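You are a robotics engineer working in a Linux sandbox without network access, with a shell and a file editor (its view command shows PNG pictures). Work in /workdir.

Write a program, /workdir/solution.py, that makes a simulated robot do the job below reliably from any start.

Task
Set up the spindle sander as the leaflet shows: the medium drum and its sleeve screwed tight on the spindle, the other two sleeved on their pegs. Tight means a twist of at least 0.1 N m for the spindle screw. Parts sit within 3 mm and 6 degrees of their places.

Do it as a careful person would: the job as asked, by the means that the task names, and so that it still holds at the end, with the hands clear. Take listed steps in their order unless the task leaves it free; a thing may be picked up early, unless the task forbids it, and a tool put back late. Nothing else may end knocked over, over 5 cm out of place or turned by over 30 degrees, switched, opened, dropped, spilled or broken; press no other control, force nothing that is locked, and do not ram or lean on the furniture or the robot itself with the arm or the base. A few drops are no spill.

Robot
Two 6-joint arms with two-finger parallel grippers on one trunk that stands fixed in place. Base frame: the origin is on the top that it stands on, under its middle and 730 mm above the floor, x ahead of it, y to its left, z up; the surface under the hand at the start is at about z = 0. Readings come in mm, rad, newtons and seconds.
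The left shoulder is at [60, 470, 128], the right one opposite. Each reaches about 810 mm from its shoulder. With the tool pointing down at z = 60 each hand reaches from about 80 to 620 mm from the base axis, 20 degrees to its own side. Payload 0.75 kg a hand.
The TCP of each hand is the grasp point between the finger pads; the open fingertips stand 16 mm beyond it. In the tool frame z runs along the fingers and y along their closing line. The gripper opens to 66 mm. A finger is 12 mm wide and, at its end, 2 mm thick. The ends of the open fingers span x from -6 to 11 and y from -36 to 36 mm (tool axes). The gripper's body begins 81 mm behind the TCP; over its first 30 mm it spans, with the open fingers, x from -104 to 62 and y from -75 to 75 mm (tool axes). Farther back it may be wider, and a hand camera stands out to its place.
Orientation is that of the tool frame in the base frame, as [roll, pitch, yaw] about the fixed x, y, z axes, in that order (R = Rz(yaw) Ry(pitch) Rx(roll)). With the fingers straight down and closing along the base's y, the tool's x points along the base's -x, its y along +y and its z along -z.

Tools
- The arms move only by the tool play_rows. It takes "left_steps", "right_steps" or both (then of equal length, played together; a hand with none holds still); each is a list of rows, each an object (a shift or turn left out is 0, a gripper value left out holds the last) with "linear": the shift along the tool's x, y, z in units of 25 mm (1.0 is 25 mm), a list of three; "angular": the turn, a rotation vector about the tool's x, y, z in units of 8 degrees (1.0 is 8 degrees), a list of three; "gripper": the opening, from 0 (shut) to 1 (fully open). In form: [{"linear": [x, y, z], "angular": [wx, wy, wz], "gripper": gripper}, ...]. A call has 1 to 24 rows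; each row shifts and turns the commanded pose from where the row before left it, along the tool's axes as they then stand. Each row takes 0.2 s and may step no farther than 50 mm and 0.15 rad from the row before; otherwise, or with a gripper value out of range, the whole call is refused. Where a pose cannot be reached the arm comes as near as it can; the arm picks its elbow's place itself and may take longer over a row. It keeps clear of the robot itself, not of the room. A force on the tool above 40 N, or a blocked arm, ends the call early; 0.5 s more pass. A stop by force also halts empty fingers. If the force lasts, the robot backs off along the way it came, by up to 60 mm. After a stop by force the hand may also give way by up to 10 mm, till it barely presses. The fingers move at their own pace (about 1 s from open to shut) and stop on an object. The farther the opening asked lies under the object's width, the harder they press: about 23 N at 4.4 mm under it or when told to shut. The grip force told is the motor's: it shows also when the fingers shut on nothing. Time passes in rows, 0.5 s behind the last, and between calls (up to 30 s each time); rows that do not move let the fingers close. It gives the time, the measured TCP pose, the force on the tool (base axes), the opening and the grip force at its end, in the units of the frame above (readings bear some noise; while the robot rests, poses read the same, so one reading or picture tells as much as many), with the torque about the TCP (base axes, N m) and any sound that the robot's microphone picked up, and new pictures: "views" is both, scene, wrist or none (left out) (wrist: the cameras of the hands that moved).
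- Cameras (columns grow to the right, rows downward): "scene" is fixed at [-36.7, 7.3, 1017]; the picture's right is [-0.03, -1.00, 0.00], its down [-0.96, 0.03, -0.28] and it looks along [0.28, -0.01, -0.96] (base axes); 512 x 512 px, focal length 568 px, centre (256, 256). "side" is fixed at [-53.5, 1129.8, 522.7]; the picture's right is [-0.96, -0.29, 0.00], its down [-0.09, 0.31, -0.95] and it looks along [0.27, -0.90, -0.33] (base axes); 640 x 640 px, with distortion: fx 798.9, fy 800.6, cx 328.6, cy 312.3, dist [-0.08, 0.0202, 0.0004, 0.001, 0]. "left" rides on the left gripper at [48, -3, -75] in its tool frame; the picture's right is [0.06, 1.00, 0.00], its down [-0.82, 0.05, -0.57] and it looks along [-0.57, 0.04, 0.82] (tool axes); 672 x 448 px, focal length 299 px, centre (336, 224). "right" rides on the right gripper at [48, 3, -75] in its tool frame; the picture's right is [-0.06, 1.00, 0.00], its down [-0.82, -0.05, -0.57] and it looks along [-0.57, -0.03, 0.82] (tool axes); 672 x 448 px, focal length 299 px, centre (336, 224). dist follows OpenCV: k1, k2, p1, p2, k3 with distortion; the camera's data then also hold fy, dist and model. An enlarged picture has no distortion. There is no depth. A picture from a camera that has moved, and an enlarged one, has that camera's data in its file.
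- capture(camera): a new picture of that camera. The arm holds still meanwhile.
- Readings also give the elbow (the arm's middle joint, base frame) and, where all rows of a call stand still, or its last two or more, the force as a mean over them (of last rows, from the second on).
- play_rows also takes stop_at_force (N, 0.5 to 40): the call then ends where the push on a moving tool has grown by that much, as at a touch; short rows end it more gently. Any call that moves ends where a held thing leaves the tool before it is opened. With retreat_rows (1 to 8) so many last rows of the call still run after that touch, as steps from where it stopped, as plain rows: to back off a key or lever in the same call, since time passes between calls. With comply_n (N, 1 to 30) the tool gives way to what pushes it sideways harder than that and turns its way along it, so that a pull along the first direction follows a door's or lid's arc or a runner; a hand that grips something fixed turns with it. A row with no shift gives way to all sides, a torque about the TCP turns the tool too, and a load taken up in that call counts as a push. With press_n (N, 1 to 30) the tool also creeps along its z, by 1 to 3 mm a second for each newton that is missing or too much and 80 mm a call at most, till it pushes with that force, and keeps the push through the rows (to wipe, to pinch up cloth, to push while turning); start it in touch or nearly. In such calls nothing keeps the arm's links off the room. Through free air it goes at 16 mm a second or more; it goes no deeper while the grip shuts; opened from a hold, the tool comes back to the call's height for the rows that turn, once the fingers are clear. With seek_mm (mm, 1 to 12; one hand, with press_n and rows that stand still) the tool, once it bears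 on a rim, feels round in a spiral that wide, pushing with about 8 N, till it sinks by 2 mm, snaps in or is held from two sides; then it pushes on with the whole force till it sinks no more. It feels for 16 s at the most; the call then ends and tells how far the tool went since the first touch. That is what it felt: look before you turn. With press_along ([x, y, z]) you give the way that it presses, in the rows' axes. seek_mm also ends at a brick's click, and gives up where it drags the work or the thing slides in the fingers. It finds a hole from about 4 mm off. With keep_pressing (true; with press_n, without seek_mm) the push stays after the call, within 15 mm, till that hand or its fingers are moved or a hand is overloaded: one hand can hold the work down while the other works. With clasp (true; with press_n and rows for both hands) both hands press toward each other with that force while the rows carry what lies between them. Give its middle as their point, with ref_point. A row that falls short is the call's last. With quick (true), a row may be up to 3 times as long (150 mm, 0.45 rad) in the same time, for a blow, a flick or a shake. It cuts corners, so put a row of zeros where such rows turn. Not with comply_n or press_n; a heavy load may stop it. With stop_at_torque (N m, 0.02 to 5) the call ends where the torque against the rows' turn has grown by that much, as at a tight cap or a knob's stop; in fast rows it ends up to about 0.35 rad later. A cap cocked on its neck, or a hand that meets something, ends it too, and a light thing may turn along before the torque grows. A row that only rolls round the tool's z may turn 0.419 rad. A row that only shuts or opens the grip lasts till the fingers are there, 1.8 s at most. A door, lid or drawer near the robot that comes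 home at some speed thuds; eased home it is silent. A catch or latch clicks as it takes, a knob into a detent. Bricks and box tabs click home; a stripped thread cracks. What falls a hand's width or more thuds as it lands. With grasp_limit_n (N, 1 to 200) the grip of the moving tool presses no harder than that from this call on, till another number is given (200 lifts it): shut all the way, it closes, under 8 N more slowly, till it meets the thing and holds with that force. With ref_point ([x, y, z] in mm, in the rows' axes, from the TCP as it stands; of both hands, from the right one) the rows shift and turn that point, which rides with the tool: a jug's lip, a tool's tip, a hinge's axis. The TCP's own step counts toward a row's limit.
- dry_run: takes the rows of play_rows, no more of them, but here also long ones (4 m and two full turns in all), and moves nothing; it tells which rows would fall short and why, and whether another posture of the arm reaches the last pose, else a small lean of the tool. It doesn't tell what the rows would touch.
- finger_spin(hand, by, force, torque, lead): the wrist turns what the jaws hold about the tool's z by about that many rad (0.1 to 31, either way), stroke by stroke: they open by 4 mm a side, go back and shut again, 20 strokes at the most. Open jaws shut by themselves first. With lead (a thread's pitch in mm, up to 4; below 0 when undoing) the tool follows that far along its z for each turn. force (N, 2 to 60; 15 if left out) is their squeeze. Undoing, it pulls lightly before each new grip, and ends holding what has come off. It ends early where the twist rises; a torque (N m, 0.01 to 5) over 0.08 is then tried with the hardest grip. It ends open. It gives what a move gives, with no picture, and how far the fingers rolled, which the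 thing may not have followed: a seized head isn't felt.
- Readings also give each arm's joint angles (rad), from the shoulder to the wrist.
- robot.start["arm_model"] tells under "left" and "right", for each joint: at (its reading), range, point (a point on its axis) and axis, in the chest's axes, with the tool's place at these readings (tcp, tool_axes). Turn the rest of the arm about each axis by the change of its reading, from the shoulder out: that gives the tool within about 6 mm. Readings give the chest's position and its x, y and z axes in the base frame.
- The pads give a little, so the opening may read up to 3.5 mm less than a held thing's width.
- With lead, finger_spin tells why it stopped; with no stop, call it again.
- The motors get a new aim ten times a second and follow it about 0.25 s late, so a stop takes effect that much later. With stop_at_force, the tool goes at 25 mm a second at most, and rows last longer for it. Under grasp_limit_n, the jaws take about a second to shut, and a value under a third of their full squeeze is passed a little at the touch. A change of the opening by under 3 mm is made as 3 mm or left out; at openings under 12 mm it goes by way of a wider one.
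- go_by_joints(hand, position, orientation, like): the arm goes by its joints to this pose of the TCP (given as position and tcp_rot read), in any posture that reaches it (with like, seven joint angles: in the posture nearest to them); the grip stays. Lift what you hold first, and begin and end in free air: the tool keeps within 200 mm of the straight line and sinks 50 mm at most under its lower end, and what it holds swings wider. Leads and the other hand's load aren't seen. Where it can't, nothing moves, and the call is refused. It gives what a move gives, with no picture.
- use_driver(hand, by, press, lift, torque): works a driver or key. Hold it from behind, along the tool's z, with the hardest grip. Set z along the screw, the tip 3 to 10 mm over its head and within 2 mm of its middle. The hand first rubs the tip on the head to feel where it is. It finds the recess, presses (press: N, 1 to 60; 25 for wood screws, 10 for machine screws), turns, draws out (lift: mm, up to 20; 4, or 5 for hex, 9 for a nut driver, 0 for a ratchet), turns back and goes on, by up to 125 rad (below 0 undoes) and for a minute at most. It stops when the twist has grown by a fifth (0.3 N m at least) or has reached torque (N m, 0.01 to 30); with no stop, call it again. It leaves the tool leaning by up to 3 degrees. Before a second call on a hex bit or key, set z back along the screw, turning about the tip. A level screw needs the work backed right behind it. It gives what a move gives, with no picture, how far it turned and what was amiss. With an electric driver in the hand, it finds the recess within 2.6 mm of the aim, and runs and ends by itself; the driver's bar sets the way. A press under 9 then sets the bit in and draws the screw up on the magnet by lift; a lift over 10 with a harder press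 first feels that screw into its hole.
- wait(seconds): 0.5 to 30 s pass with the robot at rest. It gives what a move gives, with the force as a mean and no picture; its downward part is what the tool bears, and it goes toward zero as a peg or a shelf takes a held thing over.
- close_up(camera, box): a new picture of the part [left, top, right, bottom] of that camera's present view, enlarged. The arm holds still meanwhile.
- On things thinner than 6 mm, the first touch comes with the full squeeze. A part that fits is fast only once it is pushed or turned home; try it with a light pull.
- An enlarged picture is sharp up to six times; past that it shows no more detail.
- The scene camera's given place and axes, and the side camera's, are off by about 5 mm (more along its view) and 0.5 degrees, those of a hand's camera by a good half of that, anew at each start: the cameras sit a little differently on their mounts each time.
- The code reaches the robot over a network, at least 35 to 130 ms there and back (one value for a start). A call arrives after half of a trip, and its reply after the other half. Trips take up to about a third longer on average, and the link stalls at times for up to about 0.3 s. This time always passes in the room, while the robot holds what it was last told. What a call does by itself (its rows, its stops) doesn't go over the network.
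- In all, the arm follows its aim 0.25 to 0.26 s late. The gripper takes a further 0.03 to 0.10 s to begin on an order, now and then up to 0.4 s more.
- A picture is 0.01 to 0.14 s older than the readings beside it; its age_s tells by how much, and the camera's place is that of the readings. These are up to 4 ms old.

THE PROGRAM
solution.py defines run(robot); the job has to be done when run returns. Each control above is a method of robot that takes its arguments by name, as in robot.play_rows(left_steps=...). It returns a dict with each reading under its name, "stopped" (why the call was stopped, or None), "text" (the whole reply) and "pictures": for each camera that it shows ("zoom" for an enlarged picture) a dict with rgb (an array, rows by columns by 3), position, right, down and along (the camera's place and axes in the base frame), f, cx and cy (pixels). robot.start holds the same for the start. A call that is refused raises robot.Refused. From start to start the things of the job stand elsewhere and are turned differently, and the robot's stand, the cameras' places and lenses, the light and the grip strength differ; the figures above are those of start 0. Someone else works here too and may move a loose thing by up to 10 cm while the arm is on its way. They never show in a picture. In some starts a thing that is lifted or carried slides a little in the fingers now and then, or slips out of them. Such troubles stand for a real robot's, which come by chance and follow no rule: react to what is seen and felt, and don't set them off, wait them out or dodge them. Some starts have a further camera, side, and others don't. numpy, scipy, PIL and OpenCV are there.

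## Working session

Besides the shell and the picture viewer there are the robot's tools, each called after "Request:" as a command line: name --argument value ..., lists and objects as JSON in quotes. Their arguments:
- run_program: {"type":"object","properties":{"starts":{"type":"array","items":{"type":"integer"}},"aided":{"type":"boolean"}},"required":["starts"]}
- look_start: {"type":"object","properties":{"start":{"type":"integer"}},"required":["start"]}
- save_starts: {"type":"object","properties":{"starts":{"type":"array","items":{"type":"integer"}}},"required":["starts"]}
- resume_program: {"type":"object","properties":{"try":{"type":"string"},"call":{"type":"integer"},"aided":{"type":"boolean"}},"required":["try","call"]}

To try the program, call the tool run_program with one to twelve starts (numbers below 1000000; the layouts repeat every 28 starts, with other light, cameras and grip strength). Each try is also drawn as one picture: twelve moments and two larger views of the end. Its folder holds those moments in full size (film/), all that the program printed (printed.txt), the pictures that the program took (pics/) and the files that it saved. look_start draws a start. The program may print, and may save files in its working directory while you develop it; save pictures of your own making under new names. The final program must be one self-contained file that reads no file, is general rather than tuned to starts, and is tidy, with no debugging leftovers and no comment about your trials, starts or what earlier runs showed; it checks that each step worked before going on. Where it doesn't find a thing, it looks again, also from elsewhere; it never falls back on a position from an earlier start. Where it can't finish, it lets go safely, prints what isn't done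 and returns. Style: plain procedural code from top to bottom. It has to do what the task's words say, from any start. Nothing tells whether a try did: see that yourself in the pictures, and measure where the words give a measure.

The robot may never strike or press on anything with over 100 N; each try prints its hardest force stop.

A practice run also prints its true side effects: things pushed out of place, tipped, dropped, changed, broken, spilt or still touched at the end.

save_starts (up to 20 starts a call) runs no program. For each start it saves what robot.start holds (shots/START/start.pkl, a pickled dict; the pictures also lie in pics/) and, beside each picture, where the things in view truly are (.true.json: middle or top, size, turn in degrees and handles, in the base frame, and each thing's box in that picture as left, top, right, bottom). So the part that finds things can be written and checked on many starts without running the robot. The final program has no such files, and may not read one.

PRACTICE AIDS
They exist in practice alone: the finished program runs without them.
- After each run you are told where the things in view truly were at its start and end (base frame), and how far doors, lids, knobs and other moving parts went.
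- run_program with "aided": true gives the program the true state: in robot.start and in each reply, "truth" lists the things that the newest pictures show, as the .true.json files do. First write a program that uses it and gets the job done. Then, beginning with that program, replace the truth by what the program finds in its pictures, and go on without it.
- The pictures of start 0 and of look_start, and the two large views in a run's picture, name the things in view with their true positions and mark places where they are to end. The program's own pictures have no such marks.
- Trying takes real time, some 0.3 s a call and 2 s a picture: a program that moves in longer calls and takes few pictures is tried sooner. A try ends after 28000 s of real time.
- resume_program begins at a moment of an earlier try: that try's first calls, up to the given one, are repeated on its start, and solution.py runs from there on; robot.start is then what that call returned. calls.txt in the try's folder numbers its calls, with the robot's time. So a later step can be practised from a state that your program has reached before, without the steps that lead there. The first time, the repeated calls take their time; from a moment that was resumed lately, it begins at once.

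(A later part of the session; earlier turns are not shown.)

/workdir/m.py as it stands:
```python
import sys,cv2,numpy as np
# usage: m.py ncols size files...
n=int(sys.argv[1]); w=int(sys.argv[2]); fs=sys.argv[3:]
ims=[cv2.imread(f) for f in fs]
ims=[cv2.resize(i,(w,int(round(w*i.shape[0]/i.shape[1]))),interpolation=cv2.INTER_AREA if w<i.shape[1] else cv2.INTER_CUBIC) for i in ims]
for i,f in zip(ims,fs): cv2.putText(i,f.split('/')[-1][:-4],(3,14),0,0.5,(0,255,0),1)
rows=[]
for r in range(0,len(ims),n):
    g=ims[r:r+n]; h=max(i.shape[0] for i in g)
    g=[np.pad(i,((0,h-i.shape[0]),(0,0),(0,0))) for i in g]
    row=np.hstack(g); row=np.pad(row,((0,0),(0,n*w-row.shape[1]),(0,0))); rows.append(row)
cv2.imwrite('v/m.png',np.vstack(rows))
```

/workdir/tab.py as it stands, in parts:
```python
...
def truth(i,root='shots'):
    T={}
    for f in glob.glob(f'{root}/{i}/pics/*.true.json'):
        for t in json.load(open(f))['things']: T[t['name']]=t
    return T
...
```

```bash
cd /workdir; grep -v "^\[{'name" runs/004_start0/printed.txt | cut -c1-900; ls runs/004_start0 runs/004_start0/pics | grep -v json
```

```text
left t 0.8 real 0.69 cmd [321.5 146.4 249.7] err [ 0.4 -0.5  0. ] rot [-0.12 -0.11  0.  ] F [0.8, -0.4, 0.7] [-0.01, 0.04, -0.02] None
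t: 0.8
left_position: [321.9, 145.9, 249.7]
left_tcp_rot: [3.128, -0.012, 3.136]
left_wrist_force: [0.8, -0.4, 0.7]
left_mean force: [1.14, -0.55, 0.66]
left_torque: [-0.01, 0.04, -0.02]
left_grip_width: 65.9
left_gripper_force: 0.0
left_joint angles: [0.892, 0.22, 0.0, 1.213, 0.002, 1.73, 0.885]
left_elbow: [138.1, 373.9, 407.9]
right_position: [328.4, -127.6, 250.1]
right_tcp_rot: [-3.126, -0.011, -3.135]
right_wrist_force: [0.0, 0.9, -0.3]
right_mean force: [0.31, 0.05, -0.05]
right_torque: [0.0, 0.04, 0.0]
right_grip_width: 65.9
right_gripper_force: 0.0
right_joint angles: [0.908, 0.291, 0.0, 1.108, -0.002, 1.761, 0.899]
right_elbow: [148.1, -357.1, 398.2]
left joints allow a turn about the tool's z of: [3.84, -2.094]
chest position: [0.1, -0.1, 128.0]
chest axes: [[1.0, 0.0, 0.0], [0.0, 1.0, 0.0], [0.0, 0.0, 1.0]]
{'stopped': None, 't': 0.8, 'left_position': [321.9, 145.9, 249.7], 'left_tcp_rot': [3.128, -0.012, 3.136], 'left_wrist_force': [0.8, -0.4, 0.7], 'left_mean force': [1.14, -0.55, 0.66], 'left_torque': [-0.01, 0.04, -0.02], 'left_grip_width': 65.9, 'left_gripper_force': 0.0, 'left_joint angles': [0.892, 0.22, 0.0, 1.213, 0.002, 1.73, 0.885], 'left_elbow': [138.1, 373.9, 407.9], 'right_position': [328.4, -127.6, 250.1], 'right_tcp_rot': [-3.126, -0.011, -3.135], 'right_wrist_force': [0.0, 0.9, -0.3], 'right_mean force': [0.31, 0.05, -0.05], 'right_torque': [0.0, 0.04, 0.0], 'right_grip_width': 65.9, 'right_gripper_force': 0.0, 'right_joint angles': [0.908, 0.291, 0.0, 1.108, -0.002, 1.761, 0.899], 'right_elbow': [148.1, -357.1, 398.2], "left joints allow a turn about the tool's z of": [3.84, -2.094], 'chest position': [0.1, -0.1, 128.0], 'chest axes': [[1.0, 0.0, 0.0], [0.0, 1.0, 0.0], [0.
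right t 2.9 real 1.96 cmd [ 300. -350.  300.] err [ 0.2  0.8 -1.4] rot [ 0.49 -0.12 -0.21] F [1.7, 0.5, 1.1] [0.03, -0.04, -0.01] None
left t 5.3 real 2.06 cmd [270. 100. 260.] err [-0.6  2.4  1. ] rot [ 0.44 -0.18  0.78] F [-1.3, 3.2, -1.8] [0.02, 0.06, 0.03] None
left t 6.0 real 1.23 cmd [270. 100. 260.] err [-0.4  2.4  1.1] rot [ 0.44 -0.18  0.72] F [-1.2, 2.4, -1.7] [0.04, 0.04, 0.04] None
left t 6.8 real 0.50 cmd [270. 100. 260.] err [-0.4  2.3  1.2] rot [ 0.44 -0.18  0.72] F [-1.0, 3.4, -0.8] [0.01, -0.01, 0.04] None
left t 7.5 real 0.45 cmd [271. 100. 260.] err [-1.2  1.9  1.3] rot [ 0.39 -0.21  0.72] F [-1.9, 4.0, -2.8] [0.03, 0.03, 0.01] None
left t 8.3 real 0.45 cmd [272. 100. 260.] err [-1.9  1.6  1.3] rot [ 0.39 -0.21  0.49] F [-3.7, 4.4, -2.8] [-0.05, -0.02, 0.04] None
left t 9.0 real 0.45 cmd [273. 100. 260.] err [-2.8  1.5  1.5] rot [ 0.29 -0.27  0.26] F [-2.5, 4.8, -2.5] [-0.01, -0.01, 0.05] None
left t 9.8 real 0.55 cmd [274. 100. 260.] err [-3.8  1.4  1.6] rot [ 0.29 -0.27  0.26] F [-3.1, 4.3, -2.9] [-0.07, 0.01, 0.07] None
left t 10.5 real 0.48 cmd [275. 100. 260.] err [-3.3  1.4  1.7] rot [ 0.29 -0.27  0.21] F [-1.8, 2.8, -1.8] [0.01, 0.04, 0.01] None
left t 11.3 real 0.95 cmd [276. 100. 260.] err [-3.4  1.7  1.3] rot [ 0.32 -0.32  0.09] F [-2.6, 4.3, -1.9] [-0.02, 0.02, 0.04] None
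left t 12.1 real 0.48 cmd [277. 100. 260.] err [-3.   0.   1.8] rot [ 0.37 -0.29  0.09] F [-2.7, 3.4, -2.9] [-0.02, 0.01, 0.04] None
left t 12.8 real 0.46 cmd [278. 100. 260.] err [-2.7  0.3  2.1] rot [ 0.29 -0.27  0.21] F [-2.4, 3.9, -0.7] [0.0, 0.02, 0.05] None
left t 13.6 real 0.44 cmd [277. 100. 260.] err [-1.4  0.1  2.1] rot [ 0.19 -0.33  0.21] F [0.1, 0.4, 0.1] [-0.01, 0.04, 0.07] None
left t 14.3 real 0.44 cmd [276. 100. 260.] err [-0.3 -0.1  2. ] rot [ 0.19 -0.33  0.21] F [0.1, 0.2, 1.0] [0.03, 0.04, 0.0] None
left t 15.1 real 0.46 cmd [275. 100. 260.] err [0.7 0.  2. ] rot [ 0.19 -0.33  0.21] F [0.0, 0.4, 0.0] [-0.06, 0.02, -0.03] None
left t 15.8 real 0.61 cmd [274. 100. 260.] err [1.7 0.  2. ] rot [ 0.19 -0.33  0.21] F [0.0, 0.5, 0.3] [0.0, 0.01, 0.02] None
left t 16.6 real 0.88 cmd [273. 100. 260.] err [ 3.  -0.3  1.6] rot [ 0.15 -0.48  0.21] F [0.9, -1.6, 1.1] [0.07, 0.04, 0.0] None
left t 17.3 real 0.47 cmd [272. 100. 260.] err [ 2.3 -1.  -0.1] rot [ 0.35 -0.37 -0.02] F [1.8, -2.0, 2.2] [0.02, 0.04, -0.05] None
left t 18.1 real 0.57 cmd [271. 100. 260.] err [ 2.8 -1.2 -0.2] rot [ 0.35 -0.37 -0.02] F [1.8, -2.5, 1.0] [-0.01, -0.02, -0.05] None
left t 18.8 real 0.49 cmd [270. 100. 260.] err [ 2.8 -0.9 -1.4] rot [ 0.49 -0.28 -0.02] F [2.8, -2.6, 2.0] [0.02, 0.04, -0.02] None
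left t 19.6 real 0.49 cmd [269. 100. 260.] err [ 2.8 -1.2 -3.8] rot [ 0.65  0.14 -0.02] F [3.3, -5.1, 2.3] [0.05, 0.0, -0.1] None
left t 20.3 real 0.61 cmd [268. 100. 260.] err [ 2.4 -1.3 -5. ] rot [ 0.7   0.17 -0.02] F [3.4, -4.3, 1.5] [0.04, -0.03, -0.06] None
left t 21.1 real 0.66 cmd [270. 100. 260.] err [ 0.3 -1.2 -4.9] rot [ 0.7   0.17 -0.02] F [0.5, -1.2, 0.0] [-0.03, 0.01, -0.01] None
left t 21.9 real 0.92 cmd [270. 100. 261.] err [-0.1 -0.7 -5.6] rot [ 0.8   0.22 -0.02] F [-0.3, -1.4, -1.4] [-0.01, -0.03, 0.0] None
left t 22.6 real 0.51 cmd [270. 100. 262.] err [-0.3 -0.4 -4.2] rot [ 0.8   0.22 -0.02] F [-1.4, 2.0, -3.6] [-0.03, -0.05, 0.01] None
left t 23.4 real 0.48 cmd [270. 100. 263.] err [ 0.  -0.4 -2.8] rot [ 0.7   0.17 -0.02] F [-1.7, 2.8, -2.0] [-0.03, -0.04, -0.01] None
left t 24.1 real 0.79 cmd [270. 100. 264.] err [-0.3  0.  -3.4] rot [ 0.8   0.22 -0.02] F [-1.3, 2.5, -3.2] [-0.04, -0.04, 0.01] None
left t 24.9 real 0.79 cmd [270. 100. 266.] err [-0.6  0.3 -4.7] rot [ 0.8   0.22 -0.02] F [-1.1, 2.2, -2.7] [-0.03, -0.01, -0.04] None
left t 25.6 real 0.71 cmd [270. 100. 268.] err [-0.4  0.1 -1.2] rot [ 0.45  0.02 -0.02] F [-1.8, 3.8, -2.1] [0.0, -0.05, -0.02] None
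left t 26.4 real 0.84 cmd [270. 100. 270.] err [-0.4  0.5 -1.2] rot [ 0.45  0.02 -0.02] F [-1.7, 3.4, -3.2] [0.01, -0.06, 0.02] None
left t 27.1 real 1.19 cmd [270. 100. 272.] err [-0.9  0.9 -2. ] rot [ 0.55  0.08 -0.02] F [-1.5, 2.7, -2.0] [-0.04, -0.05, 0.02] None
left t 27.9 real 0.58 cmd [270. 100. 270.] err [-0.3  0.3  0. ] rot [ 0.35 -0.04 -0.02] F [-0.7, 1.6, -0.2] [0.02, 0.01, 0.0] None
left t 28.6 real 0.69 cmd [270. 100. 268.] err [ 0.3 -1.   1.9] rot [-0.1  -0.29 -0.02] F [1.3, -1.8, 3.2] [0.03, 0.01, 0.01] None
left t 29.4 real 0.50 cmd [270. 100. 266.] err [ 0.4 -1.6  2.1] rot [-0.1  -0.29 -0.02] F [0.0, -2.1, 2.2] [0.04, 0.05, 0.07] None
left t 30.1 real 0.50 cmd [270. 100. 264.] err [ 0.9 -1.4  0.8] rot [ 0.1  -0.18  0.03] F [1.6, -3.3, 1.8] [0.04, 0.0, -0.03] None
left t 30.9 real 0.45 cmd [270. 100. 262.] err [ 0.5 -1.5 -0.4] rot [ 0.3  -0.06 -0.02] F [1.9, -3.5, 1.4] [0.02, 0.01, -0.03] None
left t 31.6 real 0.65 cmd [270. 100. 260.] err [ 0.8 -1.8 -1.4] rot [ 0.3  -0.06 -0.02] F [1.7, -4.7, 2.1] [0.04, -0.05, 0.03] None
left t 32.4 real 0.99 cmd [270. 100. 258.] err [ 1.1 -2.2 -0.9] rot [ 0.3  -0.06 -0.02] F [2.1, -3.5, 1.7] [0.04, -0.03, 0.01] None
left t 33.1 real 0.51 cmd [270. 100. 256.] err [ 0.9 -1.8 -2.1] rot [ 0.45  0.02 -0.02] F [1.5, -4.8, 2.2] [0.05, 0.01, -0.02] None
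left t 34.4 real 1.46 cmd [280.  20. 260.] err [ 0.   1.8 -0.4] rot [ 0.25 -0.09 -0.14] F [-2.7, 5.8, -3.3] [0.01, 0.03, -0.09] None
left t 35.4 real 1.31 cmd [280.  20. 200.] err [  2.3  -3.3 -10.8] rot [ 1.1   0.26 -0.2 ] F [4.2, -6.3, 1.6] [0.02, -0.02, -0.02] None
left t 37.7 real 2.07 cmd [280.  20. 230.] err [ 0.1  0.9 -0.3] rot [ 0.32 -0.12 -0.49] F [-2.1, 5.0, -3.6] [-0.03, -0.02, -0.03] None
left t 41.9 real 3.36 cmd [280.  20. 230.] err [ 1.6 -1.3 -1. ] rot [ 0.23 -0.17  0.5 ] F [0.7, -1.4, 0.8] [-0.03, 0.0, 0.07] None
left t 43.5 real 1.88 cmd [280.  40. 200.] err [-0.2 -2.9 -6.5] rot [ 1.03  0.2  -0.73] F [3.0, -6.7, 1.6] [0.03, -0.01, -0.02] None
left t 45.1 real 2.50 cmd [220.  60. 230.] err [ 1.9 -1.8 -4.8] rot [ 0.64 -0.07 -0.43] F [2.6, -5.5, 1.6] [-0.02, -0.04, -0.06] None
left t 46.5 real 1.48 cmd [330.  60. 230.] err [-0.4 -1.   0.9] rot [0.29 0.06 0.09] F [-3.3, 4.9, -1.8] [-0.01, -0.02, 0.07] None
left t 48.2 real 2.10 cmd [280.  60. 190.] err [ 3.2 -1.6 -3.3] rot [ 0.94  0.1  -0.05] F [1.3, -3.3, 0.4] [0.0, -0.04, 0.01] None
left t 49.8 real 2.18 cmd [280.  60. 190.] err [ 2.9 -0.5 -3.9] rot [0.79 0.02 0.12] F [1.8, -2.6, 0.5] [-0.02, -0.01, -0.01] None
left t 51.0 real 1.36 cmd [280.  60. 190.] err [ 3.2 -0.2 -3.9] rot [ 0.95 -0.25  0.2 ] F [1.9, -2.0, -0.5] [-0.03, -0.04, -0.06] None
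0.5822572708129883 2.24 times; it has an f, cx and cy of its own {'position': array([237.5, 130.5, 214.4]), 'right': array([ 0.84,  0.54, -0.03]), 'down': array([ 0.17, -0.21,  0.96]), 'along': array([ 0.51, -0.81, -0.27]), 'f': 670.1, 'cx': 336.0, 'cy': 448.0, 'age_s': 0.1, 'rgb': (448, 672, 3)}
0.6001579761505127 1.00 times; it has an f, cx and cy of its own {'position': array([237.5, 130.5, 214.4]), 'right': array([ 0.84,  0.54, -0.03]), 'down': array([ 0.17, -0.21,  0.96]), 'along': array([ 0.51, -0.81, -0.27]), 'f': 299.1, 'cx': 336.0, 'cy': 224.0, 'age_s': 0.103, 'rgb': (448, 672, 3)}
0.5562248229980469 1.68 times; it has an f, cx and cy of its own {'position': array([237.5, 130.5, 214.4]), 'right': array([ 0.84,  0.54, -0.03]), 'down': array([ 0.17, -0.21,  0.96]), 'along': array([ 0.51, -0.81, -0.27]), 'f': 502.6, 'cx': 336.0, 'cy': 376.3, 'age_s': 0.086, 'rgb': (448, 672, 3)}
0.6222491264343262 taken dict_keys(['stopped', 'text', 'taken', 'truth', 'pictures'])
left hand would fall short: row 1 (row 1: joint 5 at its end (1 is at the shoulder); short by 14.0 mm and 0.0 rad; no clear posture reaches the last pose from here; it does with the tool turned by [-0.227, -0.122, 0.0] rad about the base axes)
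runs/004_start0:
calls.txt
film
film.png
log.pkl
pics
printed.txt
solution.py

runs/004_start0/pics:
000_left.png
000_right.png
000_scene.png
000_side.png
047_left.png
048_left.png
049_left.png
051_left.png
052_left.png
054_left.png
055_left.png
056_left.png
056_scene.png
057_left.png
058_left.png
059_zoom.png
060_zoom.png
061_zoom.png
062_left.png
```

```bash
cd /workdir; P=runs/004_start0/pics; python3 m.py 3 600 $P/04[789]_left.png $P/05[124678]_left.png $P/059_zoom.png $P/061_zoom.png $P/056_scene.png
```

```text
(no output)
```

View /workdir/v/m.png

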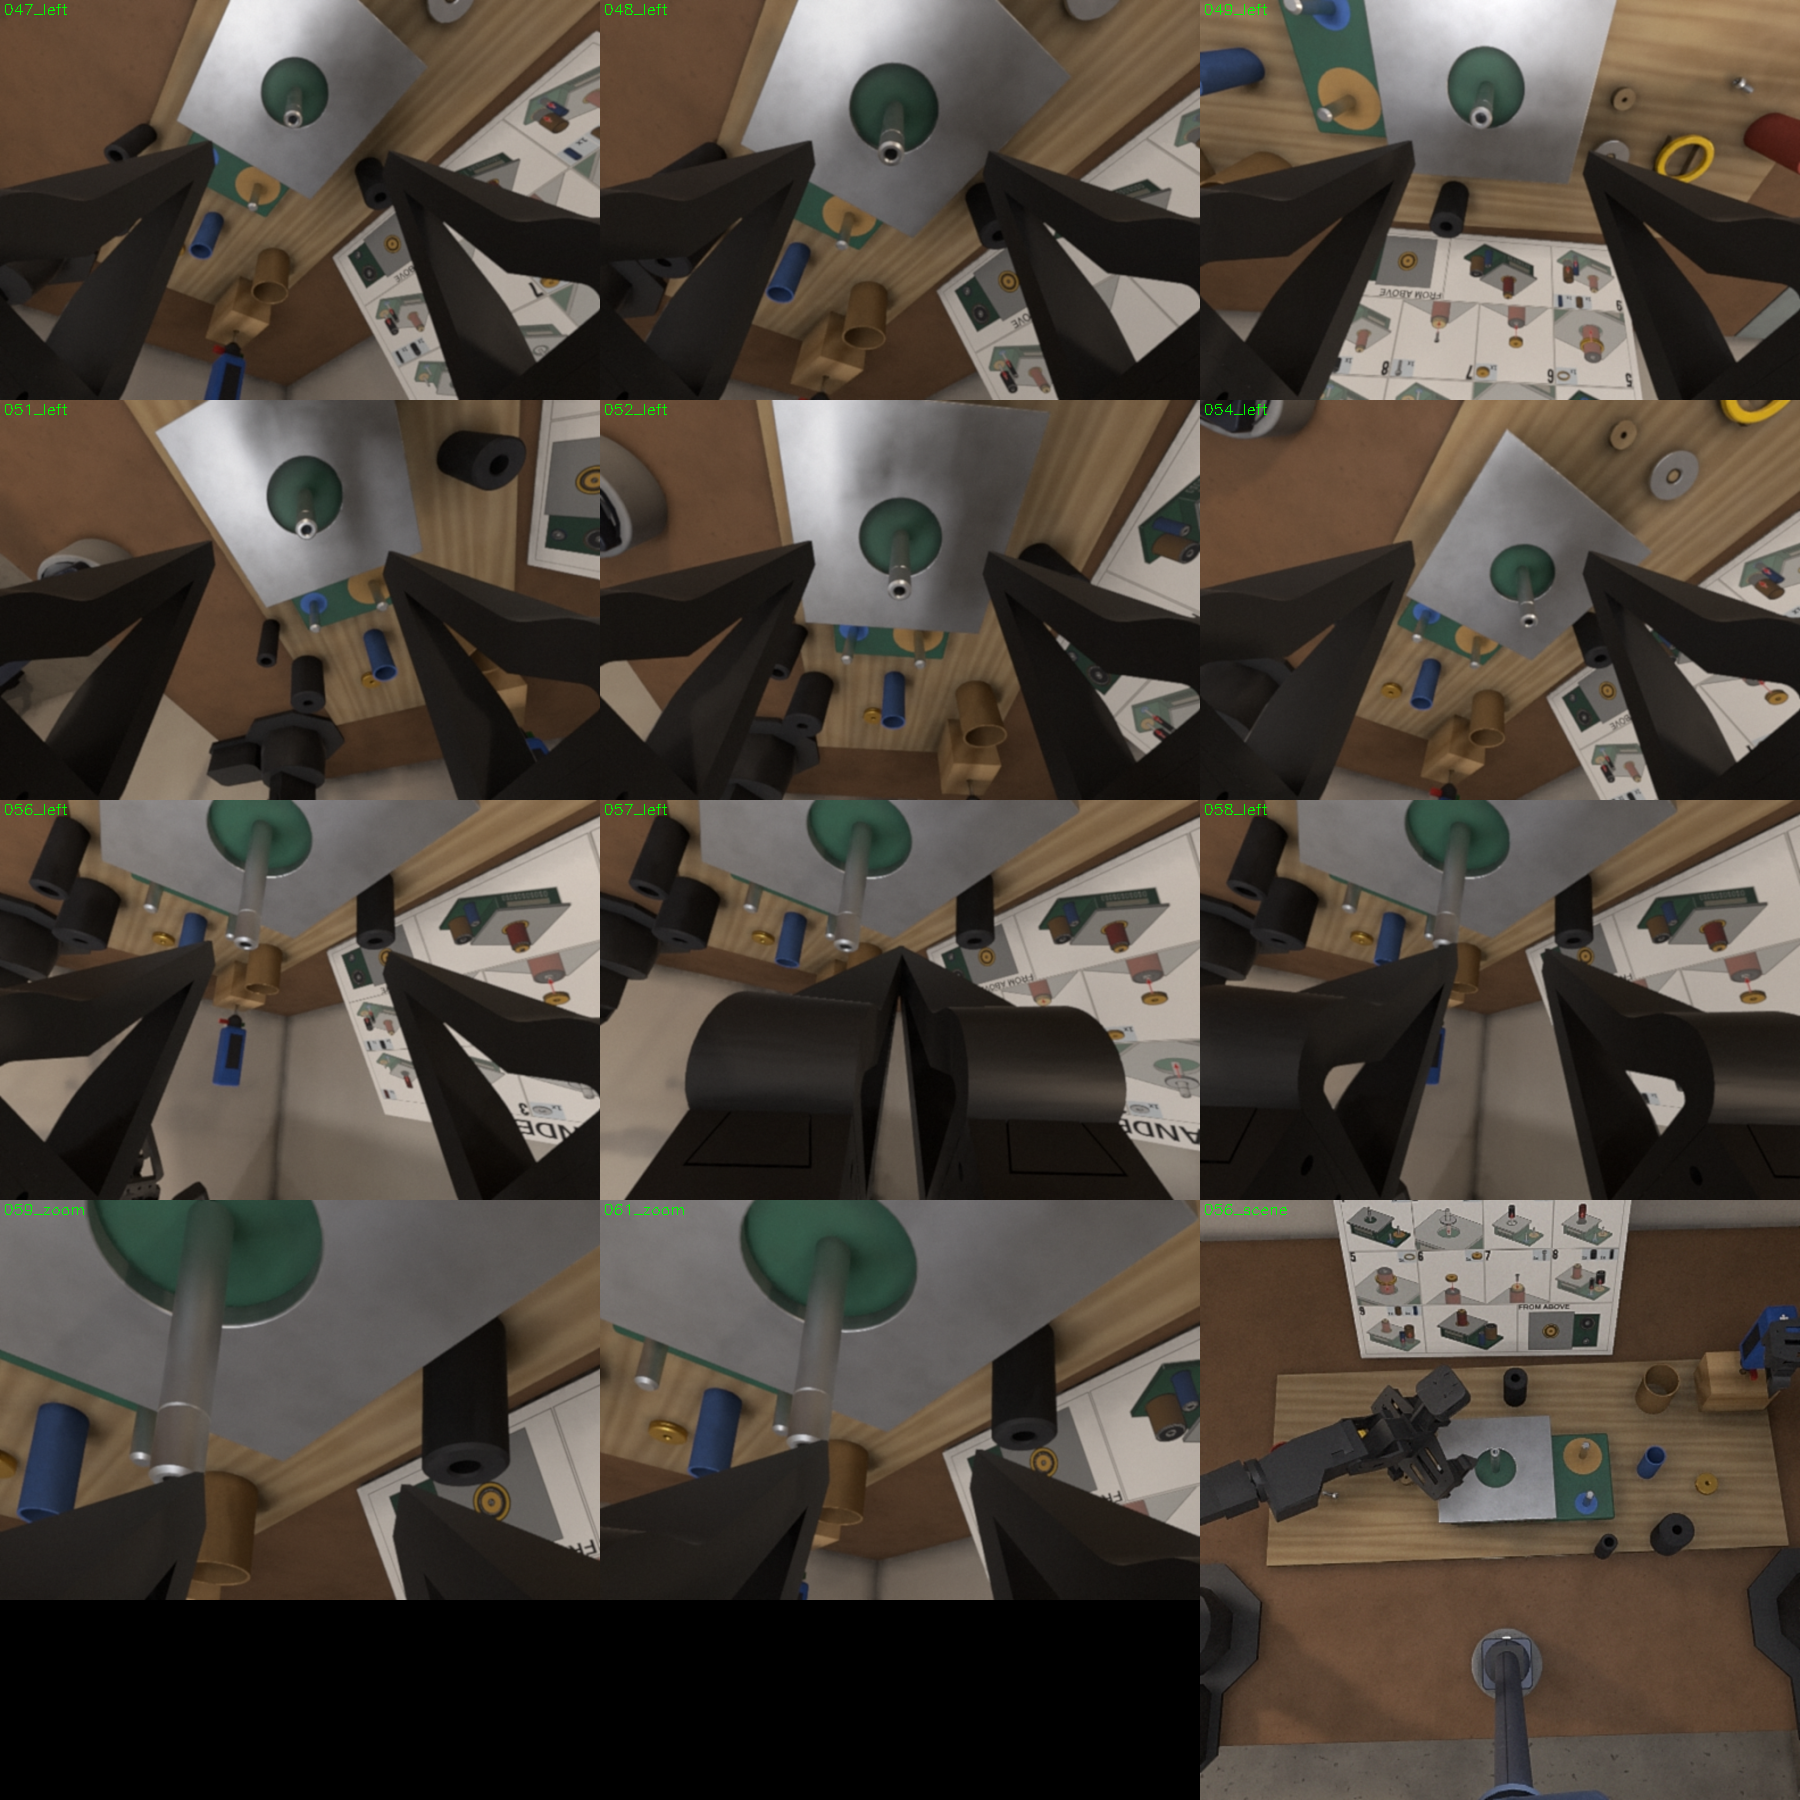

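```bash
cd /workdir; mkdir -p dev; cat > chk.py <<'E'
import pickle,numpy as np
from tab import truth
for i in range(28):
    s=pickle.load(open(f'shots/{i}/start.pkl','rb')); T=truth(i); t=T['spindle sander']
    m=s['arm_model']; c=np.array(t['centre']); a=np.radians(t['yaw']); sp=c[:2]-52.5*np.array([np.cos(a),np.sin(a)])
    from scipy.spatial.transform import Rotation as Rot
    o=[]
    for h in('left','right'):
        R=Rot.from_euler('xyz',s[h+'_tcp_rot']).as_matrix(); p=s['pictures'][h]
        o.append((R.T@(p['position']-s[h+'_position'])).round(1).tolist()+(R.T@p['along']).round(3).tolist()+[p['f']])
    print(i,m['left']['point'][1],t['tilt'],t['foot_top_z'],sp.round(),'dist',[round(np.hypot(*(sp-[60,y]))) for y in(470,-470)],o[0],s['left_grip_width'])
E
python3 chk.py
cat > dev/k.py <<'E'
import numpy as np, cv2, pickle, time
from scipy.spatial.transform import Rotation as Rot
np.set_printoptions(precision=2,suppress=True,linewidth=170)
def rot(v): return cv2.Rodrigues(np.asarray(v,float))[0]
def rotvec(R): return Rot.from_matrix(R).as_rotvec()
def frame(R=np.eye(3),p=(0,0,0)):
    T=np.eye(4); T[:3,:3]=R; T[:3,3]=p; return T
inv=np.linalg.inv
def pose(r,h): return frame(Rot.from_euler('xyz',r[h+'_tcp_rot']).as_matrix(), r[h+'_position'])
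def cam(p):
    R=np.array([p['right'],p['down'],p['along']],float).T; u,_,v=np.linalg.svd(R); return frame(u@v,p['position'])
def down(yaw,lean=0):
    return rot([0,0,np.radians(yaw)])@np.diag([-1.,1,-1])@rot([0,-np.radians(lean),0])
L1,L2,L3,BEND=305.94,300.,199.7,0.1974
SH={'left':np.array([60,470,128.]),'right':np.array([60,-470,128.])}
SG={'left':-1,'right':1}
LO=np.array([-3.054,-1.815,0.035,-3.054,-1.833,-3.054]); HI=np.array([3.054,1.222,3.107,3.054,2.199,3.054])
def Rz(a): return rot([0,0,a])
def Ry(a): return rot([0,a,0])
def fk(h,q,full=False):
    s=SG[h]; A=Rz(s*q[0]); e=SH[h]+A@Ry(q[1]+BEND)@[0,0,L1]; B=A@Ry(q[1]+q[2]); w=e+B@[0,0,L2]
    C=B@Rz(s*q[3])@Ry(q[4]); R=C@Rz(s*q[5])
    T=frame(R,w+L3*R[:,2])
    if full: return T,[(np.array([0,0,s]),SH[h]),(A[:,1],SH[h]),(A[:,1],e),(s*B[:,2],w),(C[:,1],w),(s*C[:,2],w)]
    return T
def ik(h,T):
    s=SG[h]; w=T[:3,3]-L3*T[:3,2]-SH[h]; d=np.linalg.norm(w)
    if d>L1+L2-1: return None
    hd=np.arctan2(w[1],w[0]); a=np.arctan2(np.hypot(w[0],w[1]),w[2])
    q1=a-np.arccos((L1*L1+d*d-L2*L2)/(2*L1*d))-BEND; q2=np.pi-np.arccos((L1*L1+L2*L2-d*d)/(2*L1*L2))+BEND
    M=(Rz(hd)@Ry(q1+q2)).T@T[:3,:3]
    return np.array([s*hd,q1,q2,s*np.arctan2(M[1,2],M[0,2]),np.arccos(M[2,2]),s*np.arctan2(M[2,1],-M[2,0])])
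def ok(h,T,m=0.1):
    q=ik(h,T); return q is not None and (q>LO+m).all() and (q<HI-m).all() and q[2]>0.45
def joints(r,h): return np.delete(np.array(r[h+'_joint angles']),2)
class Bot:
    def __init__(s,robot):
        s.r=robot; s.cmd={h:pose(robot.start,h) for h in SH}; s.log=[]; s.last=robot.start
    def go(s,h,T,g=None,step=30,show=False,**kw):
        T0=s.cmd[h]; R0,p0=T0[:3,:3],T0[:3,3]; R,p=T[:3,:3],T[:3,3]
        w=rotvec(R0.T@R)
        n=max(1,int(np.ceil(max(np.linalg.norm(p-p0)/step,np.linalg.norm(w)/0.14))))
        rows=[]
        for i in range(n):
            row={'linear':list((R0@rot(w*i/n)).T@(p-p0)/n/25),'angular':list(np.degrees(w)/n/8)}
            if g is not None: row['gripper']=g
            rows.append(row)
        for i in range(0,n,24): r=s.r.play_rows(**{h+'_steps':rows[i:i+24]},**kw)
        s.cmd[h]=T.copy(); M=pose(r,h); s.last=r
        if show or r['stopped']: print(h,'t',r['t'],'cmd',p,'err',M[:3,3]-p,'rot',np.degrees(rotvec(M[:3,:3]@R.T)),'F',r[h+'_wrist_force'],r[h+'_torque'],'w',r[h+'_grip_width'],r['stopped'])
        s.log.append((h,T.copy(),r)); return r
E
python3 - <<'E'
import sys; sys.path.insert(0,'/workdir/dev')
from k import *
for i in (0,2):
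  s=pickle.load(open(f'/workdir/shots/{i}/start.pkl','rb'))
  for h in SH:
    print(fk(h,joints(s,h))[:3,3],s[h+'_position'],ik(h,pose(s,h)),joints(s,h))
for h,R,p,r in pickle.load(open('/workdir/runs/004_start0/log.pkl','rb'))[-8:]:
    print(fk(h,joints(r,h))[:3,3]-r[h+'_position'],1000*(ik(h,pose(r,h))-joints(r,h)),joints(r,h))
E
```

```text
0 [60.0, 470.0, 0.0] 0 [12.0, 152.0] [280.  13.] dist [507, 531] [47.7, -3.8, -75.4, -0.573, 0.036, 0.819, 299.1] 65.9
1 [60.0, 470.0, 0.0] 4 [4.0, 157.0] [170. 102.] dist [384, 582] [48.3, -2.5, -75.5, -0.575, 0.033, 0.818, 299.1] 66.0
2 [60.0, 470.0, 0.0] 3 [6.0, 154.0] [213. -35.] dist [528, 461] [47.7, -3.7, -75.4, -0.574, 0.033, 0.818, 299.1] 66.1
3 [60.0, 470.0, 0.0] 0 [12.0, 152.0] [241.  89.] dist [422, 587] [47.0, -3.0, -75.5, -0.575, 0.034, 0.817, 299.1] 66.0
4 [60.0, 470.0, 0.0] 1 [7.0, 153.0] [196. -16.] dist [505, 474] [46.8, -2.7, -75.2, -0.573, 0.035, 0.819, 299.1] 66.0
5 [60.0, 470.0, 0.0] 0 [12.0, 152.0] [296.   2.] dist [524, 528] [47.1, -2.3, -75.3, -0.574, 0.035, 0.818, 299.1] 66.0
6 [60.0, 470.0, 0.0] 6 [0.0, 165.0] [166.  17.] dist [466, 498] [47.9, -3.6, -75.4, -0.574, 0.034, 0.818, 299.1] 65.9
7 [60.0, 470.0, 0.0] 0 [12.0, 152.0] [291. 106.] dist [432, 620] [47.7, -3.3, -75.3, -0.574, 0.036, 0.818, 299.1] 65.9
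8 [60.0, 470.0, 0.0] 0 [12.0, 152.0] [342.   5.] dist [543, 553] [47.2, -3.1, -75.1, -0.574, 0.035, 0.818, 299.1] 66.0
9 [60.0, 470.0, 0.0] 0 [12.0, 152.0] [298.  86.] dist [452, 604] [47.1, -2.8, -75.1, -0.574, 0.033, 0.818, 299.1] 66.0
10 [60.0, 470.0, 0.0] 2 [3.0, 156.0] [277.  61.] dist [464, 573] [47.1, -3.4, -75.4, -0.574, 0.035, 0.818, 299.1] 66.0
11 [60.0, 470.0, 0.0] 1 [7.0, 153.0] [ 171. -138.] dist [618, 350] [47.6, -3.4, -75.2, -0.574, 0.034, 0.818, 299.1] 66.0
12 [60.0, 470.0, 0.0] 0 [12.0, 152.0] [326.  22.] dist [521, 559] [47.8, -2.5, -75.2, -0.573, 0.036, 0.818, 299.1] 66.0
13 [60.0, 470.0, 0.0] 2 [7.0, 153.0] [ 221. -135.] dist [626, 371] [47.2, -3.7, -75.1, -0.574, 0.035, 0.818, 299.1] 66.0
14 [60.0, 470.0, 0.0] 0 [12.0, 152.0] [343. -30.] dist [575, 523] [47.5, -3.5, -75.3, -0.572, 0.033, 0.819, 299.1] 65.9
15 [60.0, 470.0, 0.0] 2 [7.0, 153.0] [183. 104.] dist [387, 587] [48.9, -3.1, -74.9, -0.574, 0.035, 0.818, 299.1] 65.9
16 [60.0, 470.0, 0.0] 2 [7.0, 154.0] [184.   6.] dist [480, 492] [47.9, -3.2, -75.1, -0.574, 0.033, 0.818, 299.1] 66.0
17 [60.0, 470.0, 0.0] 0 [12.0, 152.0] [351.  82.] dist [485, 624] [47.2, -3.0, -75.7, -0.573, 0.034, 0.819, 299.1] 66.1
18 [60.0, 470.0, 0.0] 0 [12.0, 152.0] [282. -85.] dist [598, 445] [47.3, -3.0, -75.3, -0.573, 0.034, 0.819, 299.1] 66.0
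19 [60.0, 470.0, 0.0] 1 [8.0, 153.0] [201. -96.] dist [584, 399] [47.2, -2.8, -75.4, -0.573, 0.035, 0.818, 299.1] 66.0
20 [60.0, 470.0, 0.0] 0 [12.0, 152.0] [441.  22.] dist [588, 623] [47.5, -3.3, -75.4, -0.573, 0.035, 0.819, 299.1] 66.0
21 [60.0, 470.0, 0.0] 7 [-3.0, 161.0] [176. -16.] dist [500, 468] [46.8, -2.8, -75.4, -0.573, 0.033, 0.819, 299.1] 65.9
22 [60.0, 470.0, 0.0] 0 [12.0, 152.0] [285.  16.] dist [506, 536] [47.1, -3.0, -75.5, -0.575, 0.036, 0.817, 299.1] 66.1
23 [60.0, 470.0, 0.0] 6 [-1.0, 166.0] [ 202. -147.] dist [633, 353] [47.8, -3.2, -75.4, -0.573, 0.033, 0.819, 299.1] 66.0
24 [60.0, 470.0, 0.0] 0 [12.0, 152.0] [322. -23.] dist [558, 519] [47.7, -2.4, -75.2, -0.575, 0.035, 0.818, 299.1] 66.0
25 [60.0, 470.0, 0.0] 0 [12.0, 152.0] [238. -79.] dist [577, 430] [46.8, -2.3, -75.3, -0.574, 0.035, 0.818, 299.1] 66.1
26 [60.0, 470.0, 0.0] 0 [12.0, 152.0] [ 228. -296.] dist [784, 242] [47.0, -2.4, -75.4, -0.573, 0.033, 0.819, 299.1] 66.1
27 [60.0, 470.0, 0.0] 1 [6.0, 153.0] [280. -14.] dist [532, 507] [47.8, -3.2, -75.0, -0.572, 0.033, 0.819, 299.1] 66.0
[321.32 145.42 249.23] [321.5, 146.4, 249.7] [0.89 0.22 1.22 0.   1.73 0.89] [0.89 0.22 1.21 0.   1.73 0.89]
[ 327.95 -126.74  249.79] [328.2, -127.3, 250.1] [0.91 0.29 1.11 0.   1.76 0.9 ] [0.91 0.29 1.11 0.   1.76 0.9 ]
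[346.32 342.73 251.97] [346.3, 342.8, 252.2] [ 0.42 -0.14  1.65  0.    1.65  0.42] [ 0.42 -0.14  1.65  0.    1.65  0.41]
[ 300.93 -469.65  324.39] [300.2, -469.8, 324.1] [ 0.   -0.33  1.59 -0.    1.9  -0.  ] [ 0.   -0.33  1.59 -0.    1.9  -0.01]
[-0.08 -0.68 -0.23] [-0.18 -3.55  5.37 -1.46 -2.12  0.02] [ 1.12  0.57  0.72 -0.    1.85  1.11]
[-0.31 -0.21 -0.15] [-0.88 -1.4   1.93  0.36 -1.6  -0.76] [ 1.12  0.58  0.71 -0.01  1.85 -0.97]
[ 0.19 -0.35  0.26] [ 0.09  0.1   0.73 -0.16  1.38 -0.95] [ 1.1   0.47  1.01 -0.01  1.67 -0.48]
[-0.2  -0.15  0.38] [-0.43 -0.85  2.52 -0.26 -2.23  0.43] [ 1.2   0.3   1.18 -0.01  1.68  0.14]
[ 0.11 -0.14 -0.34] [-0.   -1.09  0.67  0.08 -0.08 -1.07] [ 0.99  0.52  0.81 -0.    1.82 -0.05]
[-0.12 -0.45 -0.23] [-0.61 -1.76  1.86 -0.38 -1.39  0.88] [ 1.09 -0.01  1.88 -0.05  0.59  0.07]
[ 0.28 -0.21  0.32] [-0.17 -0.72  1.99  2.   -1.36 -1.47] [ 1.09 -0.02  1.89 -0.06  0.59  0.08]
[ 0.05 -0.51  0.39] [-0.37 -0.98  2.34 -0.24 -0.97 -0.03] [ 1.09 -0.02  1.89 -0.07  0.59  0.08]
```

```bash
cd /workdir; cat > dev/e1.py <<'E'
def run(robot):
    b=Bot(robot); rng=np.random.default_rng(1); shots=[]
    tr={t['name']:t for t in robot.start['truth']}
    b.go('left',frame(down(0),[250,470,330]),step=45); b.go('right',frame(down(0),[200,-470,330]),step=45)
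    r=robot.capture(camera='scene'); sc=r['pictures']['scene']; tr.update({t['name']:t for t in r['truth']})
    shots.append(('scene','full',sc,None,None))
    def px(p,X):
        v=inv(cam(p))@np.append(X,1); return v[:2]/v[2]*p['f']+[p['cx'],p['cy']]
    def zoom(c,p,X,half,name):
        u=px(p,X); H,W=p['rgb'].shape[:2]; hw=half*W/H
        u=np.clip(u,[hw,half],[W-hw,H-half])
        z=robot.close_up(camera=c,box=[int(u[0]-hw),int(u[1]-half),int(u[0]+hw),int(u[1]+half)])['pictures']['zoom']
        shots.append((c,name,z,b.last,b.cmd.get(c)))
    t=tr['spindle sander']; c=np.array(t['centre']); a=np.radians(t['yaw']); sp=c-52.5*np.array([np.cos(a),np.sin(a),0])
    zoom('scene',sc,c,90,'sander')
    for h in ('left','right'):
        hd=np.degrees(np.arctan2(*(sp-SH[h])[1::-1]))
        n=0
        while n<24:
            lean=rng.choice([0,0,rng.uniform(-20,25)])
            T=frame(down(hd+rng.uniform(-120,120),lean),[sp[0]+rng.uniform(-40,40),sp[1]+rng.uniform(-40,40),rng.uniform(200,270)])
            if not ok(h,T): continue
            C=T@frame(np.array([[0,1,0],[-.82,0,-.57],[-.57,0,.82]]).T,[48,0,-75]); v=inv(C)@np.append(sp,1)
            u=v[:2]/v[2]*299+[336,224]
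            if u[1]<50 or u[1]>190 or abs(u[0]-336)>100: continue
            q0=ik(h,b.cmd[h]); q1=ik(h,T)
            if abs(q0[5]-q1[5])>2.5: continue
            r=b.go(h,T,views='wrist',step=45); n+=1
            shots.append((h,'pose',r['pictures'][h],r,T))
        b.go(h,frame(down(hd),[sp[0]-20,sp[1]-SG[h]*60,260]))
        b.go(h,frame(down(0),[200,-470*SG[h],330]),step=45)
    pickle.dump((tr,shots),open('shots.pkl','wb'))
E
cat dev/k.py dev/e1.py > solution.py
```

```text
(no output)
```

Request:
run_program --starts '[0,5]' --aided true

```text
start 0: the program ran to its end; ended at 125 s after 56 calls; force stops 0; side effects: none; picture: runs/005_start0/film.png
truly, at the start (base frame, mm): spindle sander middle [281.0, -39.0, 82.0], turned -89.0 degrees; bottom washer middle [354.0, 155.0, 23.0], turned -89.0 degrees; medium rubber drum middle [425.0, -25.0, 47.0], turned 12.0 degrees; medium sanding sleeve middle [309.0, 324.0, 47.0], turned -42.0 degrees; small rubber drum middle [164.0, -151.0, 47.0], turned 176.0 degrees; small sanding sleeve middle [293.0, -229.0, 47.0], turned 69.0 degrees; large rubber drum middle [180.0, -250.0, 47.0], turned 97.0 degrees; large sanding sleeve middle [416.0, -250.0, 47.0], turned -121.0 degrees; throat ring middle [347.0, 240.0, 26.0], turned -89.0 degrees; clamp disc middle [267.0, -320.0, 17.0], turned 31.0 degrees; spindle screw middle [266.0, 268.0, 16.0], turned 11.0 degrees; spindle sander board middle [321.0, -36.0, 12.0], turned -89.0 degrees; electric cross screwdriver middle [424.0, -374.0, 171.0], turned -89.0 degrees; way bar (green end pushed in: it drives in; red: o middle [420.0, -374.0, 120.0], slid to 5.0 (shut -5.0, open 5.0); electric cross screwdriver shaft middle [425.0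, -374.0, 67.0], turned to -0.0 degrees (shut 0.0, open 360.0); tool block middle [425.0, -374.0, 47.0], turned -89.0 degrees
truly, at the end (base frame, mm): spindle sander middle [281.0, -39.0, 82.0], turned -89.0 degrees; bottom washer middle [354.0, 155.0, 23.0], turned -89.0 degrees; medium rubber drum middle [425.0, -25.0, 47.0], turned 12.0 degrees; medium sanding sleeve middle [309.0, 324.0, 47.0], turned -42.0 degrees; small rubber drum middle [164.0, -151.0, 47.0], turned 176.0 degrees; small sanding sleeve middle [293.0, -229.0, 47.0], turned 69.0 degrees; large rubber drum middle [180.0, -250.0, 47.0], turned 97.0 degrees; large sanding sleeve middle [416.0, -250.0, 47.0], turned -121.0 degrees; throat ring middle [347.0, 240.0, 26.0], turned -89.0 degrees; clamp disc middle [267.0, -320.0, 17.0], turned 31.0 degrees; spindle screw middle [266.0, 268.0, 16.0], turned 11.0 degrees; electric cross screwdriver middle [424.0, -374.0, 171.0], turned -89.0 degrees; way bar (green end pushed in: it drives in; red: o middle [420.0, -374.0, 120.0], slid to 5.0 (shut -5.0, open 5.0); electric cross screwdriver shaft middle [425.0, -374.0, 67.0], turned to -0.0 degrees (shut 0.0, open 360.0); tool block middle [425.0, -374.0, 47.0], turned -89.0 degrees
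truly, parts that move: way bar (green end pushed in: it drives in; red: o slides from -5 (shut) to 5 (open) mm: 5 at the start, 5 to 5 on the way, 5 at the end; electric cross screwdriver shaft turns from 0 (shut) to 360 (open) degrees: -0 at the start, -0 to -0 on the way, -0 at the end

start 5: the program ran to its end; ended at 137 s after 56 calls; force stops 0; side effects: none; picture: runs/005_start5/film.png
truly, at the start (base frame, mm): spindle sander middle [296.0, -50.0, 82.0], turned -90.0 degrees; bottom washer middle [370.0, 143.0, 23.0], turned -90.0 degrees; medium rubber drum middle [448.0, 207.0, 47.0], turned 113.0 degrees; medium sanding sleeve middle [433.0, 43.0, 47.0], turned 38.0 degrees; small rubber drum middle [131.0, -75.0, 13.0], turned -89.0 degrees; small sanding sleeve middle [206.0, -228.0, 47.0], turned -10.0 degrees; large rubber drum middle [470.0, -140.0, 47.0], turned -156.0 degrees; large sanding sleeve middle [331.0, -300.0, 47.0], turned 9.0 degrees; throat ring middle [364.0, 228.0, 26.0], turned -90.0 degrees; clamp disc middle [469.0, -257.0, 17.0], turned 78.0 degrees; spindle screw middle [234.0, 138.0, 16.0], turned -113.0 degrees; spindle sander board middle [336.0, -47.0, 12.0], turned -90.0 degrees; electric cross screwdriver middle [437.0, -386.0, 171.0], turned -90.0 degrees; way bar (green end pushed in: it drives in; red: o middle [433.0, -386.0, 120.0], slid to 5.0 (shut -5.0, open 5.0); spindle sander leaflet middle [625.0, -168.0, 133.0], turned -87.0 degrees; electric cross screwdriver shaft middle [438.0, -386.0, 67.0], turned to -0.0 degrees (shut 0.0, open 360.0)
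truly, at the end (base frame, mm): spindle sander middle [296.0, -50.0, 82.0], turned -90.0 degrees; bottom washer middle [370.0, 143.0, 23.0], turned -90.0 degrees; medium rubber drum middle [448.0, 207.0, 47.0], turned 113.0 degrees; medium sanding sleeve middle [433.0, 43.0, 47.0], turned 38.0 degrees; small rubber drum middle [131.0, -75.0, 13.0], turned -89.0 degrees; small sanding sleeve middle [206.0, -228.0, 47.0], turned -10.0 degrees; large rubber drum middle [470.0, -140.0, 47.0], turned -156.0 degrees; large sanding sleeve middle [331.0, -300.0, 47.0], turned 9.0 degrees; throat ring middle [364.0, 228.0, 26.0], turned -90.0 degrees; clamp disc middle [469.0, -257.0, 17.0], turned 78.0 degrees; spindle screw middle [234.0, 138.0, 16.0], turned -113.0 degrees; electric cross screwdriver middle [437.0, -386.0, 171.0], turned -90.0 degrees; way bar (green end pushed in: it drives in; red: o middle [433.0, -386.0, 120.0], slid to 5.0 (shut -5.0, open 5.0); electric cross screwdriver shaft middle [438.0, -386.0, 67.0], turned to -0.0 degrees (shut 0.0, open 360.0); tool block middle [438.0, -386.0, 47.0], turned -90.0 degrees
truly, parts that move: way bar (green end pushed in: it drives in; red: o slides from -5 (shut) to 5 (open) mm: 5 at the start, 5 to 5 on the way, 5 at the end; electric cross screwdriver shaft turns from 0 (shut) to 360 (open) degrees: -0 at the start, -0 to -0 on the way, -0 at the end
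```

```bash
cd /workdir; P=runs/005_start0/pics; ls $P | grep png | head -12 | tr '\n' ' '; python3 - <<'E'
import pickle,cv2,numpy as np
tr,sh=pickle.load(open('/workdir/runs/005_start0/shots.pkl','rb'))
a=cv2.resize(sh[1][2]['rgb'],(896,896),interpolation=cv2.INTER_CUBIC)
b=np.vstack([sh[3][2]['rgb'],sh[30][2]['rgb']])
cv2.imwrite('/workdir/v/m.png',np.hstack([a,b])[...,::-1])
E
```

```text
000_left.png 000_right.png 000_scene.png 000_side.png 003_scene.png 004_zoom.png 005_left.png 006_left.png 008_left.png 009_left.png 010_left.png 012_left.png 
```

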